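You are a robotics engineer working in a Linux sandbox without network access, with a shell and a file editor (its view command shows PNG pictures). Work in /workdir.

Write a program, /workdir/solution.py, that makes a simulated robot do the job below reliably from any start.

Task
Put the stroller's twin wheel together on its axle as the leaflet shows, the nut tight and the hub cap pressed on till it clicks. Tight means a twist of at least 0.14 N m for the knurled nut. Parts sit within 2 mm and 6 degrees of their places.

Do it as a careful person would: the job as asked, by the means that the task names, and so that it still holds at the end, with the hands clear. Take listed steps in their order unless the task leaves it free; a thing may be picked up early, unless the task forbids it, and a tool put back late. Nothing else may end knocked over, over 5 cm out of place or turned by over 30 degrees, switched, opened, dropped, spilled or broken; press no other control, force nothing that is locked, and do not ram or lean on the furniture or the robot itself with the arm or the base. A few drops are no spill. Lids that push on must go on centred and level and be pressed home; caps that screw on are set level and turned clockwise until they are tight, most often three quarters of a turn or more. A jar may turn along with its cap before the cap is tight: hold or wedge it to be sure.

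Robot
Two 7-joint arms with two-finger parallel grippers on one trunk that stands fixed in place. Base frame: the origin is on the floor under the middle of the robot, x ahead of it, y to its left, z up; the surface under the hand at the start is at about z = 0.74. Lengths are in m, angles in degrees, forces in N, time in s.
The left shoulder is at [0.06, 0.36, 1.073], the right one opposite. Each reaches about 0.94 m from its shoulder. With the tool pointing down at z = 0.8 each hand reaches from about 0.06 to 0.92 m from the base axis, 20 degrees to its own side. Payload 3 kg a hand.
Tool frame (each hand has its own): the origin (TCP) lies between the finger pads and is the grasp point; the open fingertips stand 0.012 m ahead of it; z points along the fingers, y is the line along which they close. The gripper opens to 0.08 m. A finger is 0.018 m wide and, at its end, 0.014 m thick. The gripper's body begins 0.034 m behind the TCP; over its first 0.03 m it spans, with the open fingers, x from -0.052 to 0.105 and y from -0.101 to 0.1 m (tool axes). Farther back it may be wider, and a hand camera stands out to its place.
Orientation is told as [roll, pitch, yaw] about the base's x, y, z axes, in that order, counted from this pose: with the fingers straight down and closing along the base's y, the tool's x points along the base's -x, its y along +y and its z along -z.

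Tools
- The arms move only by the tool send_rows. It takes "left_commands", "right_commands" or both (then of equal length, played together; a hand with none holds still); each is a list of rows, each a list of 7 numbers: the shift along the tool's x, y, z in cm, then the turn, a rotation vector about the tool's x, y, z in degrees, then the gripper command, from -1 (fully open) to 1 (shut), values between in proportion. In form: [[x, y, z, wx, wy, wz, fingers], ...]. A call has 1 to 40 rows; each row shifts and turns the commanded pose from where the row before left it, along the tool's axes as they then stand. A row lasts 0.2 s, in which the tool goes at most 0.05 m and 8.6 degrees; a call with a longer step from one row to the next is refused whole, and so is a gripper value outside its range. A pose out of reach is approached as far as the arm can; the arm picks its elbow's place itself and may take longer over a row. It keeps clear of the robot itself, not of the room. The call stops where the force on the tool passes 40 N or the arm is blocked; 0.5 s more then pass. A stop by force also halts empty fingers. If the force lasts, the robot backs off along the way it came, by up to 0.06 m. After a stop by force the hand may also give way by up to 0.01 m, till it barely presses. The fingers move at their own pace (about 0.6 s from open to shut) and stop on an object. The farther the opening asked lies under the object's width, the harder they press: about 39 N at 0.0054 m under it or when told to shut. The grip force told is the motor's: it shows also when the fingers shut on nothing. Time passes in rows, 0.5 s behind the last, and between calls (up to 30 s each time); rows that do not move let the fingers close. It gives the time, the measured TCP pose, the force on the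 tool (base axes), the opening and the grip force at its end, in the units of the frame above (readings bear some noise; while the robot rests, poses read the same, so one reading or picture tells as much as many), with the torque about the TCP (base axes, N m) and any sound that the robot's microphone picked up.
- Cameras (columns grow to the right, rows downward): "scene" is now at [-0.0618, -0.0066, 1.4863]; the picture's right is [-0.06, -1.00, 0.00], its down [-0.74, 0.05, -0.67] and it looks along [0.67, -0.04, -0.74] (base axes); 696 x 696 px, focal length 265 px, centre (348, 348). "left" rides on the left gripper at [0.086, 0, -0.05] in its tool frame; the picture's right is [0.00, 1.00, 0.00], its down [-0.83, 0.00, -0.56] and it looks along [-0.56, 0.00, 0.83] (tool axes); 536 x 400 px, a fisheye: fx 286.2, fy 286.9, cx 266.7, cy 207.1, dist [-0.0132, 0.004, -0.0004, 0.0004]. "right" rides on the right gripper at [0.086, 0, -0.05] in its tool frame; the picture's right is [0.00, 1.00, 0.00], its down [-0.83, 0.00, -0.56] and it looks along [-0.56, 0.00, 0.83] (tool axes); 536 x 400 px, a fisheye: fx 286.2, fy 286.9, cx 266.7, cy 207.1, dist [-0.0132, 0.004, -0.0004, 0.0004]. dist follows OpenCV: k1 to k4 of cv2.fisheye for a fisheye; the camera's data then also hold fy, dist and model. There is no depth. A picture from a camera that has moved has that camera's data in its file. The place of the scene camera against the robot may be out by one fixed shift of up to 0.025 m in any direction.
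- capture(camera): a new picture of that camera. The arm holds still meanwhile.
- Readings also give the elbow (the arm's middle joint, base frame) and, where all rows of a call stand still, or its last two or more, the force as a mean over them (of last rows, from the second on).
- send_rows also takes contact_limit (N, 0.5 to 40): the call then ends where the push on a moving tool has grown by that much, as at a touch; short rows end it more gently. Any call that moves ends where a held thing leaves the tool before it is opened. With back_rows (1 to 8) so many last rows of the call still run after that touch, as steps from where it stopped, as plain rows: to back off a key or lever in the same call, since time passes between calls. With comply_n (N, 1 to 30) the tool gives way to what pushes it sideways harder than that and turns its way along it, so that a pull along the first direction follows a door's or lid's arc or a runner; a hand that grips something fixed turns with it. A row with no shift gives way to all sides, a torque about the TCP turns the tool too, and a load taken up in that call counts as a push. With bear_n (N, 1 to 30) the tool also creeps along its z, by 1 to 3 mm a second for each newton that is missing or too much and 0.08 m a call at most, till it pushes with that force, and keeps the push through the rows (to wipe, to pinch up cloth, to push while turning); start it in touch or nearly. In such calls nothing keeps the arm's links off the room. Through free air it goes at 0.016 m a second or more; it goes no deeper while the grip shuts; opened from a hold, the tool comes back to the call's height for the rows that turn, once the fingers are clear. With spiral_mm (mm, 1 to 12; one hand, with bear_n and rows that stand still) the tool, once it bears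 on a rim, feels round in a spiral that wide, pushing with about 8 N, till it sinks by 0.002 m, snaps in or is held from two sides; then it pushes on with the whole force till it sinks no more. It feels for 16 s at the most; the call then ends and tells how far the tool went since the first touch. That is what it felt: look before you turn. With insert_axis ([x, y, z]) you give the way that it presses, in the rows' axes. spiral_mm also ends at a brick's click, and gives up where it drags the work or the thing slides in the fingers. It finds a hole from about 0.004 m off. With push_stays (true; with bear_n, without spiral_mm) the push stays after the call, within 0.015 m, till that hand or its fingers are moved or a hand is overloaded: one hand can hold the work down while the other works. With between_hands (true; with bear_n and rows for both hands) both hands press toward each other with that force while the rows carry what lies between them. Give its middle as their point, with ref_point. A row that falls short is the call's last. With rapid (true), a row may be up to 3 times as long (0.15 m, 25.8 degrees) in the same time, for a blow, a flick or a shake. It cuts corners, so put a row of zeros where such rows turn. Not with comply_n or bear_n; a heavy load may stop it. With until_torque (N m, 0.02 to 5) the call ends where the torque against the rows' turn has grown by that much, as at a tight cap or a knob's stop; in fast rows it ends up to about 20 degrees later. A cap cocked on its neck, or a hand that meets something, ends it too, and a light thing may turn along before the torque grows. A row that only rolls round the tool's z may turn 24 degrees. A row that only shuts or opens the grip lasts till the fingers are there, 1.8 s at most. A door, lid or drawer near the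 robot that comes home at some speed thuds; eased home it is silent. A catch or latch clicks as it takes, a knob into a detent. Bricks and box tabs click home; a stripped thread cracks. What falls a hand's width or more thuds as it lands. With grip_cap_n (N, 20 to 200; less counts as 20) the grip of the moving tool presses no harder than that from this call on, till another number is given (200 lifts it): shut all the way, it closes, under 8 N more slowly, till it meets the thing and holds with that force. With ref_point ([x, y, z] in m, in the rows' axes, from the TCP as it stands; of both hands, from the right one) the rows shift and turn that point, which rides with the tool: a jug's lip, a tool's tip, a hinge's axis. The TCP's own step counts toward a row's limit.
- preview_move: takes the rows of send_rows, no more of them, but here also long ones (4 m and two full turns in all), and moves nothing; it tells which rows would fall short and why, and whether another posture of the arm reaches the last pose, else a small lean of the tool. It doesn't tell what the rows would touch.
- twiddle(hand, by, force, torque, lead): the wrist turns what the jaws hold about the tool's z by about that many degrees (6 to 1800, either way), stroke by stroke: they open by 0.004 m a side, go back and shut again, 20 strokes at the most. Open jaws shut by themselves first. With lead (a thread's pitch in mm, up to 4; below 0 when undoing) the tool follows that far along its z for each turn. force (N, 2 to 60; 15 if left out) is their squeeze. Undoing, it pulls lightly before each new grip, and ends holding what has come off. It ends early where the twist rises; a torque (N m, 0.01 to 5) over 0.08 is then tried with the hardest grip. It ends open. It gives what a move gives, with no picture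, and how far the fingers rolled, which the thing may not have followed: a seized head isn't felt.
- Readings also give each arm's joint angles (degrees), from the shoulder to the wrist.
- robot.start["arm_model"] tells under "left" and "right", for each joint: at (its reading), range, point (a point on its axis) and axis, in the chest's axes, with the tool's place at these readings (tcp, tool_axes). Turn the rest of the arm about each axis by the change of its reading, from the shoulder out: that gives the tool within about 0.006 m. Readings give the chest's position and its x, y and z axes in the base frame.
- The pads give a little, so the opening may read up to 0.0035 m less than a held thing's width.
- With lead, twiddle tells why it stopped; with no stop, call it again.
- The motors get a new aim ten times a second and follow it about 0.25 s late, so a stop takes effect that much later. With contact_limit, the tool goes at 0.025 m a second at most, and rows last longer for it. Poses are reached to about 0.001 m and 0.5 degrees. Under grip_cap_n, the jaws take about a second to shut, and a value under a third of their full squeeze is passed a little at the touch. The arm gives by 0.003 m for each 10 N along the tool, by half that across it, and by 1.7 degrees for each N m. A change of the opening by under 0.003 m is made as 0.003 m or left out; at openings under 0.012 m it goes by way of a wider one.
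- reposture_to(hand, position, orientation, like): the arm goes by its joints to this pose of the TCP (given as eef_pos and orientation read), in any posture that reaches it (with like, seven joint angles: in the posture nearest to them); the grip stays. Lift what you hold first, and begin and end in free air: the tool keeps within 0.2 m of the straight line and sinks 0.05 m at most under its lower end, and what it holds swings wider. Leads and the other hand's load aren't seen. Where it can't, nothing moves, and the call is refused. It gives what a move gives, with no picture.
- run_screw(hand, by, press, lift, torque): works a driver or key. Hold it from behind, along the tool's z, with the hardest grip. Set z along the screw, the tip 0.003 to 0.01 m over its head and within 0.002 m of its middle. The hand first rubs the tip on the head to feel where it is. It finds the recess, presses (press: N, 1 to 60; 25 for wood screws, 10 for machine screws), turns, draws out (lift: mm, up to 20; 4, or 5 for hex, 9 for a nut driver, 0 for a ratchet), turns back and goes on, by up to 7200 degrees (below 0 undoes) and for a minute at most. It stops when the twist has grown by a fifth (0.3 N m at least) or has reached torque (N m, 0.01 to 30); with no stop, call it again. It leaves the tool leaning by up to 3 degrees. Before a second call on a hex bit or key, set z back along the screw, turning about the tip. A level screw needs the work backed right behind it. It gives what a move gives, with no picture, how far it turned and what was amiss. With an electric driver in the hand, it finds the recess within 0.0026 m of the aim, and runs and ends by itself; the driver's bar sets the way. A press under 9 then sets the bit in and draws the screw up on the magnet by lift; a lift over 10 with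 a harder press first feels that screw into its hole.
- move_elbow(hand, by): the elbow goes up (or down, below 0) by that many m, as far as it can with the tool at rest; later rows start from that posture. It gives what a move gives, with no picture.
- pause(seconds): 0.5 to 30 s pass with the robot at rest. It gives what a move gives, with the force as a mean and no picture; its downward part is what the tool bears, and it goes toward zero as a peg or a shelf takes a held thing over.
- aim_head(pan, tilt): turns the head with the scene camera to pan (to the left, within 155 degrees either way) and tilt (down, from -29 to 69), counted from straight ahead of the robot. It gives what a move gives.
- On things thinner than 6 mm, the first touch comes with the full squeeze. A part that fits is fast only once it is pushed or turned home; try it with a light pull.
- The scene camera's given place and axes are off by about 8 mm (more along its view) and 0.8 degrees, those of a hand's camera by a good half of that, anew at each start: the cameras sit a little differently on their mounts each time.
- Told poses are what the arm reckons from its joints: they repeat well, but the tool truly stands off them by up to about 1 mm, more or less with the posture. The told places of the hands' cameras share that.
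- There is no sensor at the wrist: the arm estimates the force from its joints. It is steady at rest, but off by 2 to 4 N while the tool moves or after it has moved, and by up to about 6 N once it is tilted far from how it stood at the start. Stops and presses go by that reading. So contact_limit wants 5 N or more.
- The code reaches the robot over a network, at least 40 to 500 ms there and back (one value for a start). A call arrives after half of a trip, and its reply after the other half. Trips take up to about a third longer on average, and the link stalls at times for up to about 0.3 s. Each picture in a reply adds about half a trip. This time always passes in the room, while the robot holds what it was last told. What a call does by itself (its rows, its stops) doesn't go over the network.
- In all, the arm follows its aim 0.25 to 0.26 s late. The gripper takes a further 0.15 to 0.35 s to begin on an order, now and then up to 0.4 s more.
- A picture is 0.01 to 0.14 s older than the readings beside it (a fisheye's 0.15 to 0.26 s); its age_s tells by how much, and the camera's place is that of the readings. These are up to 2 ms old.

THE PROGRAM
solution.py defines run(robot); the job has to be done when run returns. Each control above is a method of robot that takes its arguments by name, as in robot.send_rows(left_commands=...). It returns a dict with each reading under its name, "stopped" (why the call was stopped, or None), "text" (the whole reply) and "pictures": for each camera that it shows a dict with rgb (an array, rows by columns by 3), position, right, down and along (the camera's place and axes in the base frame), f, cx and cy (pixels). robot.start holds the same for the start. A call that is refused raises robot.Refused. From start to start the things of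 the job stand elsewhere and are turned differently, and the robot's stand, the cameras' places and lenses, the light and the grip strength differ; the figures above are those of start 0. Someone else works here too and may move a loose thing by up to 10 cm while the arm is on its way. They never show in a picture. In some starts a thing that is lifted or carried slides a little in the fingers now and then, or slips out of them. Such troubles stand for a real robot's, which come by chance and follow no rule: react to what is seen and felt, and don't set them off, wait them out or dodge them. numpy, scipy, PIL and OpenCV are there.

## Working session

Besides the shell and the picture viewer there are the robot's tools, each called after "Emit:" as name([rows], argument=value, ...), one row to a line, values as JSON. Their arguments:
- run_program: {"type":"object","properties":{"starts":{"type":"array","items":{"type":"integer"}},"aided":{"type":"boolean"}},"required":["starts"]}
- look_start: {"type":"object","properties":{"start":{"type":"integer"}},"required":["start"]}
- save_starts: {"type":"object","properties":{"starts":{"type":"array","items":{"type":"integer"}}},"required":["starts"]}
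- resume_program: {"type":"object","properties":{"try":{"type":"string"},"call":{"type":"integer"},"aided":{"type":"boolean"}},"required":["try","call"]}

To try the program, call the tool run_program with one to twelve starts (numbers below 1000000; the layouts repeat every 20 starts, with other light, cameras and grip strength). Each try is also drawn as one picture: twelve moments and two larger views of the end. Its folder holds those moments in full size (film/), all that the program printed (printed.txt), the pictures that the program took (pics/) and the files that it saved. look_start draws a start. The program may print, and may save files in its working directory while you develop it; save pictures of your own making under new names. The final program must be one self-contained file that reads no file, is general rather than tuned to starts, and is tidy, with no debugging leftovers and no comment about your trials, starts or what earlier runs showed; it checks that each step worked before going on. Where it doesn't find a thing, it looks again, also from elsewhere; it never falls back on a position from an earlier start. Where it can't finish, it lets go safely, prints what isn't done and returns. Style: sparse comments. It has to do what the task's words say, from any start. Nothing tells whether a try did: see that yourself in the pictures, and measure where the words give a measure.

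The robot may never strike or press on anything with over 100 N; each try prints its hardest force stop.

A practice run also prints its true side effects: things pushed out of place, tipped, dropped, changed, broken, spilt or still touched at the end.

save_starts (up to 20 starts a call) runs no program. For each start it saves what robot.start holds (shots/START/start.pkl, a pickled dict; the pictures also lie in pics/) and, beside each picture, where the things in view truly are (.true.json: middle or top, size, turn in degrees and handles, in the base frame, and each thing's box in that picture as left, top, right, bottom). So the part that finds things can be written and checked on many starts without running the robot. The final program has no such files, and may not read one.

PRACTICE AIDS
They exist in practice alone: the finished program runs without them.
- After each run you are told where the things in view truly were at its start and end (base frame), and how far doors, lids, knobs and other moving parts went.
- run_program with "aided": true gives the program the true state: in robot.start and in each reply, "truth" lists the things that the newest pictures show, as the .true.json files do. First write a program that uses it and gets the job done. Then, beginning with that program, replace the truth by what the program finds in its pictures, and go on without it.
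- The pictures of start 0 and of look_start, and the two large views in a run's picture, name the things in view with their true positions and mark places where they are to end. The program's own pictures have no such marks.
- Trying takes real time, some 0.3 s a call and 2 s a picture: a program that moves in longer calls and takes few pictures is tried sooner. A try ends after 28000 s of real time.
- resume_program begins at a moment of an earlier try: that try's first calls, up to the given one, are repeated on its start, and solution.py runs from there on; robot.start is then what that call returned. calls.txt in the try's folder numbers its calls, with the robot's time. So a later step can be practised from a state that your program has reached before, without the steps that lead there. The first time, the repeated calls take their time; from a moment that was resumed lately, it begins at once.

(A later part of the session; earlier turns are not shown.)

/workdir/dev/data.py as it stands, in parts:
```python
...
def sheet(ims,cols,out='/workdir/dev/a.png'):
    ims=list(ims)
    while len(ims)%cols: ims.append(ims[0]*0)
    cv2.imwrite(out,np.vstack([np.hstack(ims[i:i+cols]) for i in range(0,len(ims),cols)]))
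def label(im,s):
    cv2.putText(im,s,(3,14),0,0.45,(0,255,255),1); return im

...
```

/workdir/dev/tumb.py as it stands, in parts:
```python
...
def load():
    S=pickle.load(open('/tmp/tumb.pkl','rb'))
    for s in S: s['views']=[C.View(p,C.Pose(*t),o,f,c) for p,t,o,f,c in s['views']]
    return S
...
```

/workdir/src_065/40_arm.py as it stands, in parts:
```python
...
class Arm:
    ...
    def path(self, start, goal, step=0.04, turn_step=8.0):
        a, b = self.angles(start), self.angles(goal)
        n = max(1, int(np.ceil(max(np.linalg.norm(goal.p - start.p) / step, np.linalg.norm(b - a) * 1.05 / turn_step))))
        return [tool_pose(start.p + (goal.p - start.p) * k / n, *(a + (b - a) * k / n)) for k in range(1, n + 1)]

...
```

Emit:
run_program(starts=[941,942,944,947,950,953,954,955,956,958,965,971])

```text
start 941: the program ran to its end; ended at 1785 s after 1095 calls; force stops 0; side effects: none; picture: runs/065_start941/film.png
truly, at the start (base frame, m): axle wheel middle [0.606, -0.086, 0.807], turned -99.0 degrees; brake ring middle [0.693, 0.039, 0.754], turned 87.0 degrees; nylon washer middle [0.623, 0.16, 0.759], turned -90.0 degrees; ball bearing middle [0.693, 0.195, 0.761], turned -90.0 degrees; spacer sleeve middle [0.802, 0.23, 0.761], turned -105.0 degrees; ball bearing middle [0.693, 0.255, 0.761], turned -90.0 degrees; nylon washer middle [0.623, 0.215, 0.759], turned -90.0 degrees; loose wheel middle [0.781, -0.239, 0.763], turned 85.0 degrees; nylon washer middle [0.623, 0.27, 0.759], turned -90.0 degrees; leg bracket middle [0.796, 0.035, 0.766], turned -68.0 degrees; knurled nut middle [0.612, 0.027, 0.756], turned 64.0 degrees; hub cap middle [0.547, -0.372, 0.762], turned 131.0 degrees; blue work board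 middle [0.708, -0.065, 0.749], turned -90.0 degrees
truly, at the end (base frame, m): axle wheel middle [0.654, -0.12, 0.807], turned -95.0 degrees; brake ring middle [0.654, -0.121, 0.78], turned 74.0 degrees; loose wheel middle [0.654, -0.121, 0.838], turned -169.0 degrees; leg bracket middle [0.654, -0.119, 0.805], turned -100.0 degrees; knurled nut middle [0.654, -0.12, 0.862], turned -170.0 degrees; hub cap middle [0.654, -0.121, 0.859], turned -135.0 degrees; blue work board middle [0.709, -0.066, 0.749], turned -90.0 degrees
The twin wheel is assembled, with the nut tight and the cap clicked on.

start 942: the program ran to its end; ended at 1575 s after 1022 calls; force stops 0; side effects: none; picture: runs/065_start942/film.png
truly, at the start (base frame, m): axle wheel middle [0.718, -0.015, 0.807], turned -90.0 degrees; brake ring middle [0.551, 0.047, 0.744], turned 43.0 degrees; nylon washer middle [0.673, 0.21, 0.759], turned -90.0 degrees; ball bearing middle [0.743, 0.245, 0.761], turned -90.0 degrees; spacer sleeve middle [0.796, 0.276, 0.761], turned 178.0 degrees; ball bearing middle [0.743, 0.305, 0.761], turned -90.0 degrees; nylon washer middle [0.673, 0.265, 0.759], turned -90.0 degrees; loose wheel middle [0.846, -0.212, 0.763], turned -175.0 degrees; nylon washer middle [0.673, 0.32, 0.759], turned -90.0 degrees; leg bracket middle [0.848, 0.108, 0.766], turned 84.0 degrees; knurled nut middle [0.571, -0.108, 0.746], turned -166.0 degrees; hub cap middle [0.629, -0.355, 0.765], turned -158.0 degrees; blue work board middle [0.758, -0.015, 0.749], turned -90.0 degrees
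truly, at the end (base frame, m): axle wheel middle [0.727, -0.015, 0.807], turned -105.0 degrees; brake ring middle [0.727, -0.015, 0.78], turned 15.0 degrees; loose wheel middle [0.727, -0.015, 0.838], turned -117.0 degrees; nylon washer middle [0.727, -0.015, 0.853], turned 155.0 degrees; leg bracket middle [0.727, -0.014, 0.805], turned -96.0 degrees; knurled nut middle [0.727, -0.015, 0.862], turned 10.0 degrees; hub cap middle [0.727, -0.015, 0.859], turned -115.0 degrees
The twin wheel is assembled, with the nut tight and the cap clicked on.

start 944: the program ran to its end; ended at 1865 s after 1003 calls; force stops 0; side effects: none; picture: runs/065_start944/film.png
truly, at the start (base frame, m): axle wheel middle [0.618, -0.065, 0.807], turned -90.0 degrees; brake ring middle [0.621, 0.081, 0.754], turned -56.0 degrees; nylon washer middle [0.573, 0.16, 0.759], turned -90.0 degrees; ball bearing middle [0.643, 0.195, 0.761], turned -90.0 degrees; spacer sleeve middle [0.756, 0.191, 0.761], turned 159.0 degrees; ball bearing middle [0.643, 0.255, 0.761], turned -90.0 degrees; nylon washer middle [0.573, 0.215, 0.759], turned -90.0 degrees; loose wheel middle [0.693, -0.265, 0.763], turned -70.0 degrees; nylon washer middle [0.573, 0.27, 0.759], turned -90.0 degrees; leg bracket middle [0.779, 0.041, 0.766], turned -103.0 degrees; knurled nut middle [0.515, -0.097, 0.756], turned -42.0 degrees; hub cap middle [0.531, -0.42, 0.765], turned -70.0 degrees; blue work board middle [0.658, -0.065, 0.749], turned -90.0 degrees; twin wheel leaflet middle [0.947, -0.069, 0.873], turned -92.0 degrees
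truly, at the end (base frame, m): axle wheel middle [0.63, -0.11, 0.807], turned -90.0 degrees; brake ring middle [0.63, -0.11, 0.78], turned -80.0 degrees; loose wheel middle [0.63, -0.11, 0.838], turned -78.0 degrees; nylon washer middle [0.63, -0.11, 0.853], turned -135.0 degrees; leg bracket middle [0.63, -0.109, 0.805], turned -101.0 degrees; knurled nut middle [0.63, -0.11, 0.862], turned 141.0 degrees; hub cap middle [0.63, -0.11, 0.859], turned -16.0 degrees; blue work board middle [0.659, -0.065, 0.749], turned -90.0 degrees
The twin wheel is assembled, with the nut tight and the cap clicked on.

start 947: the program ran to its end; ended at 1403 s after 823 calls; force stops 0; side effects: none; picture: runs/065_start947/film.png
truly, at the start (base frame, m): axle wheel middle [0.6, -0.04, 0.807], turned -87.0 degrees; brake ring middle [0.689, 0.077, 0.754], turned -84.0 degrees; nylon washer middle [0.623, 0.16, 0.759], turned -90.0 degrees; ball bearing middle [0.693, 0.195, 0.761], turned -90.0 degrees; spacer sleeve middle [0.757, 0.193, 0.761], turned 20.0 degrees; ball bearing middle [0.693, 0.255, 0.761], turned -90.0 degrees; nylon washer middle [0.623, 0.215, 0.759], turned -90.0 degrees; loose wheel middle [0.791, -0.229, 0.763], turned 84.0 degrees; nylon washer middle [0.623, 0.27, 0.759], turned -90.0 degrees; leg bracket middle [0.829, 0.07, 0.766], turned -107.0 degrees; knurled nut middle [0.489, -0.099, 0.746], turned 118.0 degrees; hub cap middle [0.683, -0.373, 0.765], turned 93.0 degrees; blue work board middle [0.708, -0.065, 0.749], turned -90.0 degrees; twin wheel leaflet middle [0.989, -0.114, 0.873], turned -90.0 degrees
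truly, at the end (base frame, m): axle wheel middle [0.6, -0.038, 0.807], turned -83.0 degrees; brake ring middle [0.6, -0.038, 0.78], turned -102.0 degrees; loose wheel middle [0.6, -0.038, 0.838], turned 117.0 degrees; nylon washer middle [0.6, -0.038, 0.853], turned -59.0 degrees; leg bracket middle [0.6, -0.037, 0.805], turned -90.0 degrees; knurled nut middle [0.6, -0.038, 0.862], turned -83.0 degrees; hub cap middle [0.6, -0.038, 0.859], turned 143.0 degrees; blue work board middle [0.709, -0.065, 0.749], turned -90.0 degrees
The twin wheel is assembled, with the nut tight and the cap clicked on.

start 950: the program ran to its end; ended at 1383 s after 854 calls; force stops 1, the hardest at 40 N; side effects: none; picture: runs/065_start950/film.png
truly, at the start (base frame, m): axle wheel middle [0.533, -0.069, 0.804], turned -85.0 degrees; brake ring middle [0.654, 0.076, 0.754], turned -54.0 degrees; nylon washer middle [0.623, 0.16, 0.759], turned -90.0 degrees; ball bearing middle [0.693, 0.195, 0.761], turned -90.0 degrees; spacer sleeve middle [0.753, 0.18, 0.761], turned -69.0 degrees; ball bearing middle [0.693, 0.255, 0.761], turned -90.0 degrees; nylon washer middle [0.623, 0.215, 0.759], turned -90.0 degrees; loose wheel middle [0.755, -0.157, 0.763], turned -152.0 degrees; nylon washer middle [0.623, 0.27, 0.759], turned -90.0 degrees; leg bracket middle [0.838, 0.1, 0.766], turned -93.0 degrees; knurled nut middle [0.618, -0.21, 0.756], turned -90.0 degrees; hub cap middle [0.651, -0.435, 0.765], turned -170.0 degrees; blue work board middle [0.708, -0.065, 0.749], turned -90.0 degrees
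truly, at the end (base frame, m): axle wheel middle [0.455, -0.076, 0.797], turned -75.0 degrees; brake ring middle [0.455, -0.076, 0.77], turned -67.0 degrees; loose wheel middle [0.455, -0.076, 0.828], turned -121.0 degrees; nylon washer middle [0.455, -0.076, 0.843], turned 135.0 degrees; leg bracket middle [0.454, -0.075, 0.795], turned -32.0 degrees; knurled nut middle [0.455, -0.076, 0.852], turned 82.0 degrees; hub cap middle [0.455, -0.076, 0.849], turned -119.0 degrees; blue work board middle [0.708, -0.065, 0.749], turned -90.0 degrees
The twin wheel is assembled, with the nut tight and the cap clicked on.

start 953: the program ran to its end; ended at 1366 s after 939 calls; force stops 0; side effects: none; picture: runs/065_start953/film.png
truly, at the start (base frame, m): axle wheel middle [0.586, 0.014, 0.807], turned -178.0 degrees; brake ring middle [0.498, 0.14, 0.751], turned 135.0 degrees; nylon washer middle [0.573, 0.21, 0.759], turned -90.0 degrees; ball bearing middle [0.643, 0.245, 0.761], turned -90.0 degrees; spacer sleeve middle [0.79, 0.214, 0.761], turned 110.0 degrees; ball bearing middle [0.643, 0.305, 0.761], turned -90.0 degrees; nylon washer middle [0.573, 0.265, 0.759], turned -90.0 degrees; loose wheel middle [0.724, -0.177, 0.763], turned 77.0 degrees; nylon washer middle [0.573, 0.32, 0.759], turned -90.0 degrees; leg bracket middle [0.764, 0.043, 0.766], turned -118.0 degrees; knurled nut middle [0.536, -0.095, 0.756], turned 165.0 degrees; hub cap middle [0.602, -0.348, 0.765], turned 94.0 degrees; blue work board middle [0.658, -0.015, 0.749], turned -90.0 degrees
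truly, at the end (base frame, m): axle wheel middle [0.586, 0.015, 0.807], turned 180.0 degrees; brake ring middle [0.586, 0.014, 0.78], turned 24.0 degrees; loose wheel middle [0.587, 0.015, 0.838], turned 60.0 degrees; nylon washer middle [0.587, 0.015, 0.853], turned -134.0 degrees; leg bracket middle [0.587, 0.016, 0.805], turned -114.0 degrees; knurled nut middle [0.586, 0.015, 0.862], turned -29.0 degrees; hub cap middle [0.587, 0.015, 0.859], turned -120.0 degrees
The twin wheel is assembled, with the nut tight and the cap clicked on.

start 954: the program ran to its end; ended at 1369 s after 912 calls; force stops 0; side effects: none; picture: runs/065_start954/film.png
truly, at the start (base frame, m): axle wheel middle [0.668, -0.069, 0.807], turned -89.0 degrees; brake ring middle [0.543, 0.052, 0.751], turned -71.0 degrees; nylon washer middle [0.62, 0.156, 0.759], turned -89.0 degrees; ball bearing middle [0.689, 0.192, 0.761], turned -89.0 degrees; spacer sleeve middle [0.775, 0.277, 0.761], turned 136.0 degrees; ball bearing middle [0.689, 0.252, 0.761], turned -89.0 degrees; nylon washer middle [0.619, 0.211, 0.759], turned -89.0 degrees; loose wheel middle [0.804, -0.271, 0.763], turned 91.0 degrees; nylon washer middle [0.618, 0.266, 0.759], turned -89.0 degrees; leg bracket middle [0.81, 0.033, 0.766], turned -76.0 degrees; knurled nut middle [0.551, -0.094, 0.752], turned -87.0 degrees; hub cap middle [0.677, -0.448, 0.765], turned -109.0 degrees; blue work board middle [0.708, -0.068, 0.749], turned -89.0 degrees
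truly, at the end (base frame, m): axle wheel middle [0.67, -0.067, 0.807], turned -94.0 degrees; brake ring middle [0.669, -0.067, 0.78], turned 179.0 degrees; loose wheel middle [0.669, -0.067, 0.838], turned 138.0 degrees; nylon washer middle [0.669, -0.067, 0.853], turned -134.0 degrees; leg bracket middle [0.67, -0.065, 0.805], turned -84.0 degrees; knurled nut middle [0.67, -0.067, 0.862], turned 119.0 degrees; hub cap middle [0.669, -0.067, 0.859], turned -58.0 degrees; blue work board middle [0.709, -0.067, 0.749], turned -89.0 degrees
truly, parts that move: shoe proofer bottle trigger turns from 0 (shut) to 20 (open) degrees: -0 at the start, -0 to -0 on the way, -0 at the end
The twin wheel is assembled, with the nut tight and the cap clicked on.

start 955: the program ran to its end; ended at 1310 s after 889 calls; force stops 0; side effects: none; picture: runs/065_start955/film.png
truly, at the start (base frame, m): axle wheel middle [0.59, -0.138, 0.805], turned -167.0 degrees; brake ring middle [0.671, 0.095, 0.754], turned 2.0 degrees; nylon washer middle [0.673, 0.21, 0.759], turned -90.0 degrees; ball bearing middle [0.743, 0.245, 0.761], turned -90.0 degrees; spacer sleeve middle [0.884, 0.288, 0.761], turned -147.0 degrees; ball bearing middle [0.743, 0.305, 0.761], turned -90.0 degrees; nylon washer middle [0.673, 0.265, 0.759], turned -90.0 degrees; loose wheel middle [0.793, -0.215, 0.763], turned -70.0 degrees; nylon washer middle [0.673, 0.32, 0.759], turned -90.0 degrees; leg bracket middle [0.788, -0.022, 0.766], turned 7.0 degrees; knurled nut middle [0.617, 0.018, 0.756], turned 108.0 degrees; hub cap middle [0.698, -0.371, 0.765], turned 90.0 degrees; blue work board middle [0.758, -0.015, 0.749], turned -90.0 degrees
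truly, at the end (base frame, m): axle wheel middle [0.465, -0.081, 0.797], turned -180.0 degrees; brake ring middle [0.465, -0.081, 0.77], turned -26.0 degrees; loose wheel middle [0.465, -0.081, 0.828], turned -51.0 degrees; leg bracket middle [0.464, -0.08, 0.795], turned -81.0 degrees; knurled nut middle [0.465, -0.081, 0.852], turned -94.0 degrees; hub cap middle [0.465, -0.081, 0.849], turned 144.0 degrees
The twin wheel is assembled, with the nut tight and the cap clicked on.

start 956: the program ran to its end; ended at 1330 s after 895 calls; force stops 0; side effects: none; picture: runs/065_start956/film.png
truly, at the start (base frame, m): axle wheel middle [0.489, -0.058, 0.805], turned -65.0 degrees; brake ring middle [0.564, 0.094, 0.754], turned -70.0 degrees; nylon washer middle [0.573, 0.16, 0.759], turned -90.0 degrees; ball bearing middle [0.643, 0.195, 0.761], turned -90.0 degrees; spacer sleeve middle [0.735, 0.327, 0.761], turned -74.0 degrees; ball bearing middle [0.643, 0.255, 0.761], turned -90.0 degrees; nylon washer middle [0.573, 0.215, 0.759], turned -90.0 degrees; loose wheel middle [0.682, -0.278, 0.763], turned -179.0 degrees; nylon washer middle [0.573, 0.27, 0.759], turned -90.0 degrees; leg bracket middle [0.781, -0.068, 0.766], turned 78.0 degrees; knurled nut middle [0.625, -0.049, 0.756], turned -16.0 degrees; hub cap middle [0.581, -0.434, 0.765], turned -73.0 degrees; blue work board middle [0.658, -0.065, 0.749], turned -90.0 degrees
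truly, at the end (base frame, m): axle wheel middle [0.419, -0.1, 0.797], turned -82.0 degrees; brake ring middle [0.419, -0.1, 0.77], turned -114.0 degrees; loose wheel middle [0.419, -0.1, 0.828], turned -157.0 degrees; nylon washer middle [0.419, -0.1, 0.843], turned 131.0 degrees; leg bracket middle [0.419, -0.098, 0.795], turned -85.0 degrees; knurled nut middle [0.419, -0.1, 0.852], turned 92.0 degrees; hub cap middle [0.419, -0.1, 0.849], turned -22.0 degrees; blue work board middle [0.658, -0.065, 0.749], turned -90.0 degrees
truly, parts that move: shoe proofer bottle trigger turns from 0 (shut) to 20 (open) degrees: -0 at the start, -0 to -0 on the way, -0 at the end
The twin wheel is assembled, with the nut tight and the cap clicked on.

start 958: the program ran to its end; ended at 1480 s after 1000 calls; force stops 0; side effects: none; picture: runs/065_start958/film.png
truly, at the start (base frame, m): axle wheel middle [0.523, -0.019, 0.803], turned -22.0 degrees; brake ring middle [0.695, 0.084, 0.754], turned -141.0 degrees; nylon washer middle [0.62, 0.163, 0.759], turned -89.0 degrees; ball bearing middle [0.69, 0.199, 0.761], turned -89.0 degrees; spacer sleeve middle [0.795, 0.289, 0.761], turned 45.0 degrees; ball bearing middle [0.688, 0.259, 0.761], turned -89.0 degrees; nylon washer middle [0.619, 0.218, 0.759], turned -89.0 degrees; loose wheel middle [0.776, -0.189, 0.763], turned -167.0 degrees; nylon washer middle [0.618, 0.273, 0.759], turned -89.0 degrees; leg bracket middle [0.83, 0.04, 0.766], turned 79.0 degrees; knurled nut middle [0.609, -0.178, 0.756], turned -146.0 degrees; hub cap middle [0.605, -0.383, 0.765], turned 42.0 degrees; blue work board middle [0.709, -0.061, 0.749], turned -89.0 degrees
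truly, at the end (base frame, m): axle wheel middle [0.449, -0.031, 0.797], turned -19.0 degrees; brake ring middle [0.449, -0.031, 0.77], turned -158.0 degrees; loose wheel middle [0.449, -0.03, 0.828], turned -137.0 degrees; nylon washer middle [0.449, -0.03, 0.843], turned 178.0 degrees; leg bracket middle [0.447, -0.029, 0.795], turned -55.0 degrees; knurled nut middle [0.449, -0.031, 0.852], turned -8.0 degrees; hub cap middle [0.449, -0.03, 0.849], turned 93.0 degrees; blue work board middle [0.709, -0.061, 0.749], turned -89.0 degrees
The twin wheel is assembled, with the nut tight and the cap clicked on.

start 965: the program ran to its end; ended at 1780 s after 1178 calls; force stops 0; side effects: none; picture: runs/065_start965/film.png
truly, at the start (base frame, m): axle wheel middle [0.604, -0.003, 0.807], turned 89.0 degrees; brake ring middle [0.434, 0.047, 0.744], turned -163.0 degrees; nylon washer middle [0.573, 0.21, 0.759], turned -90.0 degrees; ball bearing middle [0.643, 0.245, 0.761], turned -90.0 degrees; spacer sleeve middle [0.598, 0.166, 0.761], turned -71.0 degrees; ball bearing middle [0.643, 0.305, 0.761], turned -90.0 degrees; nylon washer middle [0.573, 0.265, 0.759], turned -90.0 degrees; loose wheel middle [0.667, -0.205, 0.763], turned 30.0 degrees; nylon washer middle [0.573, 0.32, 0.759], turned -90.0 degrees; leg bracket middle [0.766, 0.194, 0.766], turned 86.0 degrees; knurled nut middle [0.514, -0.13, 0.756], turned 51.0 degrees; hub cap middle [0.489, -0.317, 0.76], turned -166.0 degrees; blue work board middle [0.658, -0.015, 0.749], turned -90.0 degrees
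truly, at the end (base frame, m): axle wheel middle [0.603, -0.003, 0.807], turned 84.0 degrees; brake ring middle [0.602, -0.003, 0.78], turned 179.0 degrees; loose wheel middle [0.603, -0.003, 0.838], turned 59.0 degrees; nylon washer middle [0.603, -0.003, 0.853], turned -137.0 degrees; leg bracket middle [0.603, -0.001, 0.805], turned -145.0 degrees; knurled nut middle [0.603, -0.003, 0.862], turned -161.0 degrees; hub cap middle [0.603, -0.003, 0.859], turned -75.0 degrees
The twin wheel is assembled, with the nut tight and the cap clicked on.

start 971: the program ran to its end; ended at 1404 s after 924 calls; force stops 0; side effects: none; picture: runs/065_start971/film.png
truly, at the start (base frame, m): axle wheel middle [0.668, -0.065, 0.807], turned -90.0 degrees; brake ring middle [0.574, 0.067, 0.754], turned 75.0 degrees; nylon washer middle [0.623, 0.16, 0.759], turned -90.0 degrees; ball bearing middle [0.693, 0.195, 0.761], turned -90.0 degrees; spacer sleeve middle [0.835, 0.196, 0.761], turned -113.0 degrees; ball bearing middle [0.693, 0.255, 0.761], turned -90.0 degrees; nylon washer middle [0.623, 0.215, 0.759], turned -90.0 degrees; loose wheel middle [0.77, -0.257, 0.763], turned -116.0 degrees; nylon washer middle [0.623, 0.27, 0.759], turned -90.0 degrees; leg bracket middle [0.81, 0.02, 0.766], turned 80.0 degrees; knurled nut middle [0.513, -0.081, 0.746], turned 68.0 degrees; hub cap middle [0.592, -0.379, 0.765], turned 150.0 degrees; blue work board middle [0.708, -0.065, 0.749], turned -90.0 degrees
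truly, at the end (base frame, m): axle wheel middle [0.677, -0.065, 0.807], turned -92.0 degrees; brake ring middle [0.677, -0.066, 0.78], turned 52.0 degrees; loose wheel middle [0.677, -0.065, 0.838], turned -72.0 degrees; leg bracket middle [0.676, -0.064, 0.805], turned -51.0 degrees; knurled nut middle [0.677, -0.065, 0.862], turned -144.0 degrees; hub cap middle [0.677, -0.065, 0.859], turned -134.0 degrees; blue work board middle [0.709, -0.066, 0.749], turned -90.0 degrees
The twin wheel is assembled, with the nut tight and the cap clicked on.
```

```bash
cd /workdir; cmp solution.py dev/final_065.py && cmp solution.py runs/065_start971/solution.py && echo same; for r in runs/065_*; do echo "$r: $(cut -d' ' -f4- $r/calls.txt | sort | uniq -c | sort -rn | cut -c1-90 | tr -s ' ' | tr '\n' ';')"; done; cat runs/065_start950/printed.txt; ls runs/065_start950/film
```

```text
same
runs/065_start941:  897 send_rows; 159 capture; 22 move_elbow; 17 reposture_to;
runs/065_start942:  839 send_rows; 146 capture; 25 move_elbow; 12 reposture_to;
runs/065_start944:  810 send_rows; 158 capture; 21 reposture_to; 14 move_elbow;
runs/065_start947:  665 send_rows; 133 capture; 16 reposture_to; 9 move_elbow;
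runs/065_start950:  684 send_rows; 132 capture; 28 reposture_to; 10 move_elbow;
runs/065_start953:  760 send_rows; 150 capture; 18 reposture_to; 11 move_elbow;
runs/065_start954:  740 send_rows; 142 capture; 19 reposture_to; 11 move_elbow;
runs/065_start955:  697 send_rows; 144 capture; 39 reposture_to; 9 move_elbow;
runs/065_start956:  712 send_rows; 140 capture; 32 reposture_to; 11 move_elbow;
runs/065_start958:  792 send_rows; 151 capture; 49 reposture_to; 8 move_elbow;
runs/065_start965:  964 send_rows; 178 capture; 21 reposture_to; 15 move_elbow;
runs/065_start971:  753 send_rows; 141 capture; 18 reposture_to; 12 move_elbow;
The twin wheel is assembled, with the nut tight and the cap clicked on.
00_0s.png
01_47s.png
02_81s.png
03_139s.png
04_229s.png
05_320s.png
06_501s.png
07_656s.png
08_810s.png
09_1006s.png
10_1183s.png
11_1383s.png
```

View /workdir/runs/065_start950/film.png

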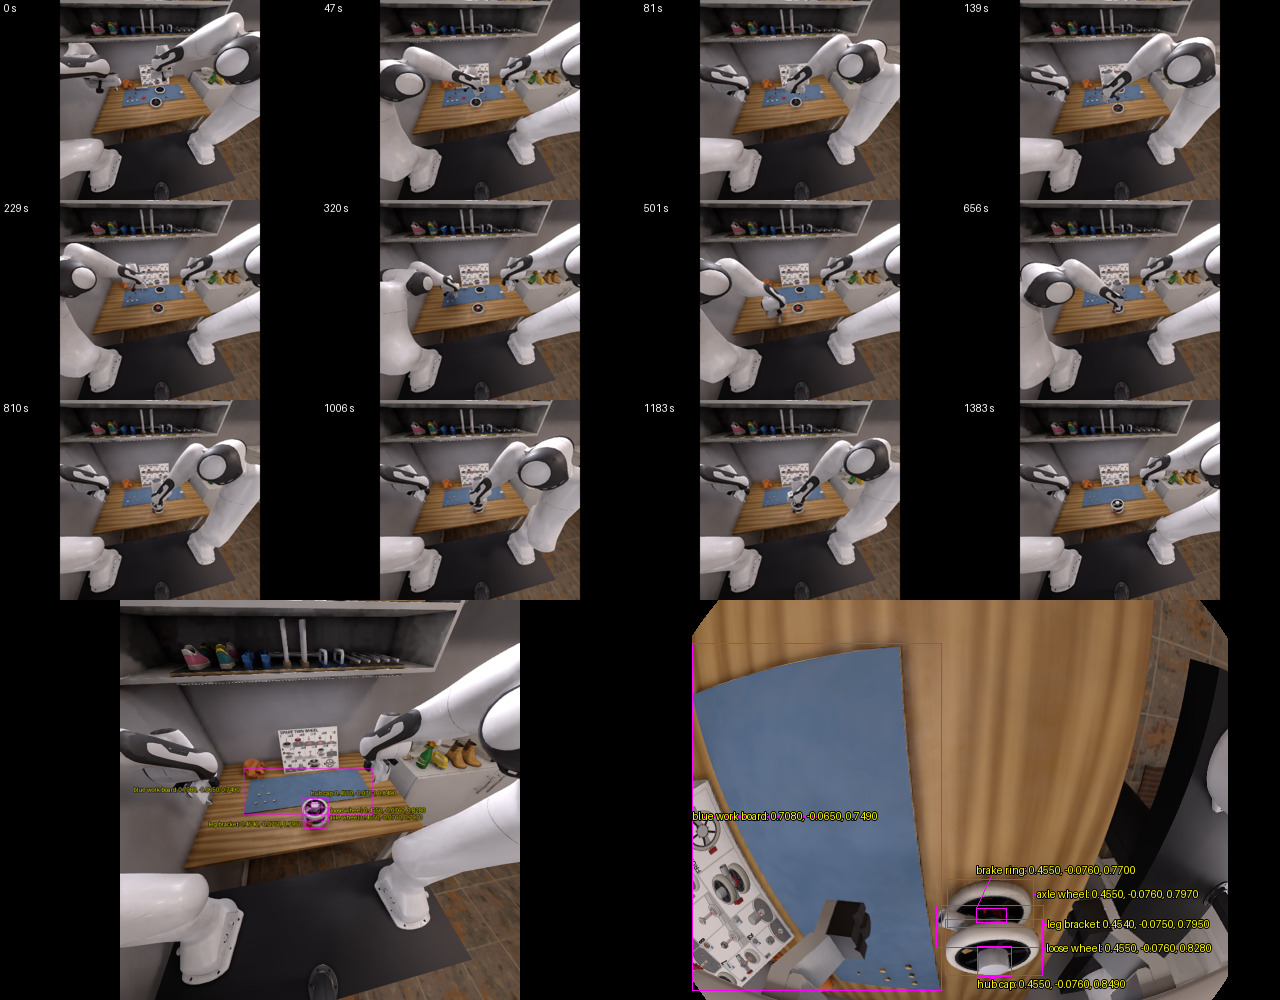

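```bash
cd /workdir/dev; export OMP_NUM_THREADS=1; cat > /tmp/t8.py <<'E'
import sys,glob; sys.path.insert(0,'/workdir/dev')
import json,cv2,numpy as np
from data import sheet,label
rows=[]
for r in sorted(glob.glob('/workdir/runs/065_start*')):
    f=sorted(glob.glob(r+'/pics/*.json'),key=lambda x:int(x.split('/')[-1].split('_')[0]))
    f=[x for x in f if not x.split('/')[-1].startswith('000_')]
    low=[(x,json.load(open(x))['position']) for x in f]
    low=[(x,p) for x,p in low if p[2]<0.885]
    print(r[-3:],len(low))
    if len(low)>=12: rows.append((r[-3:],low))
ims=[]
for n,low in rows:
    row=[label(cv2.resize(cv2.imread(x[:-4]+'png')[130:400,133:403],(100,100),interpolation=cv2.INTER_AREA),n) for x,p in low][:17]
    ims+=row+[np.zeros_like(row[0])]*(17-len(row))
sheet(ims,17,'/tmp/a.png')
E
python3 /tmp/t8.py | tr '\n' ';'
```

```text
941 15;942 12;944 13;947 13;950 13;953 17;954 14;955 11;956 13;958 14;965 20;971 14;
```

View /tmp/a.png

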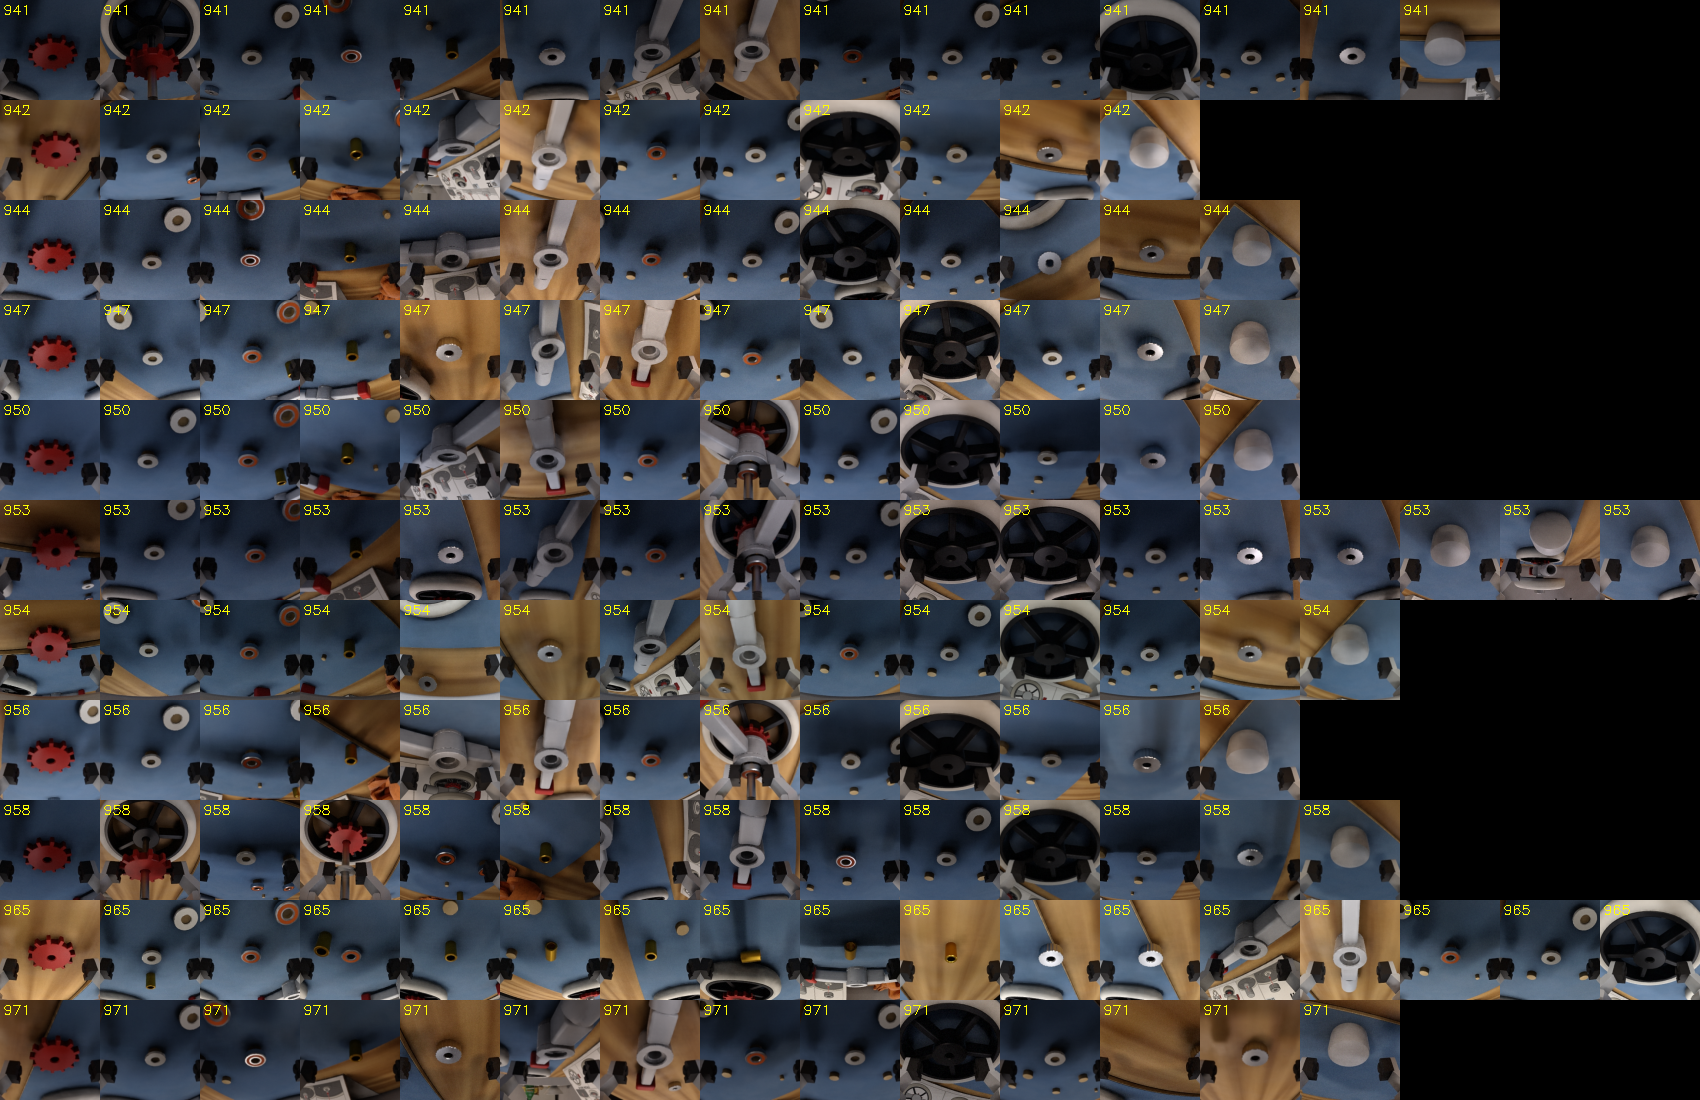

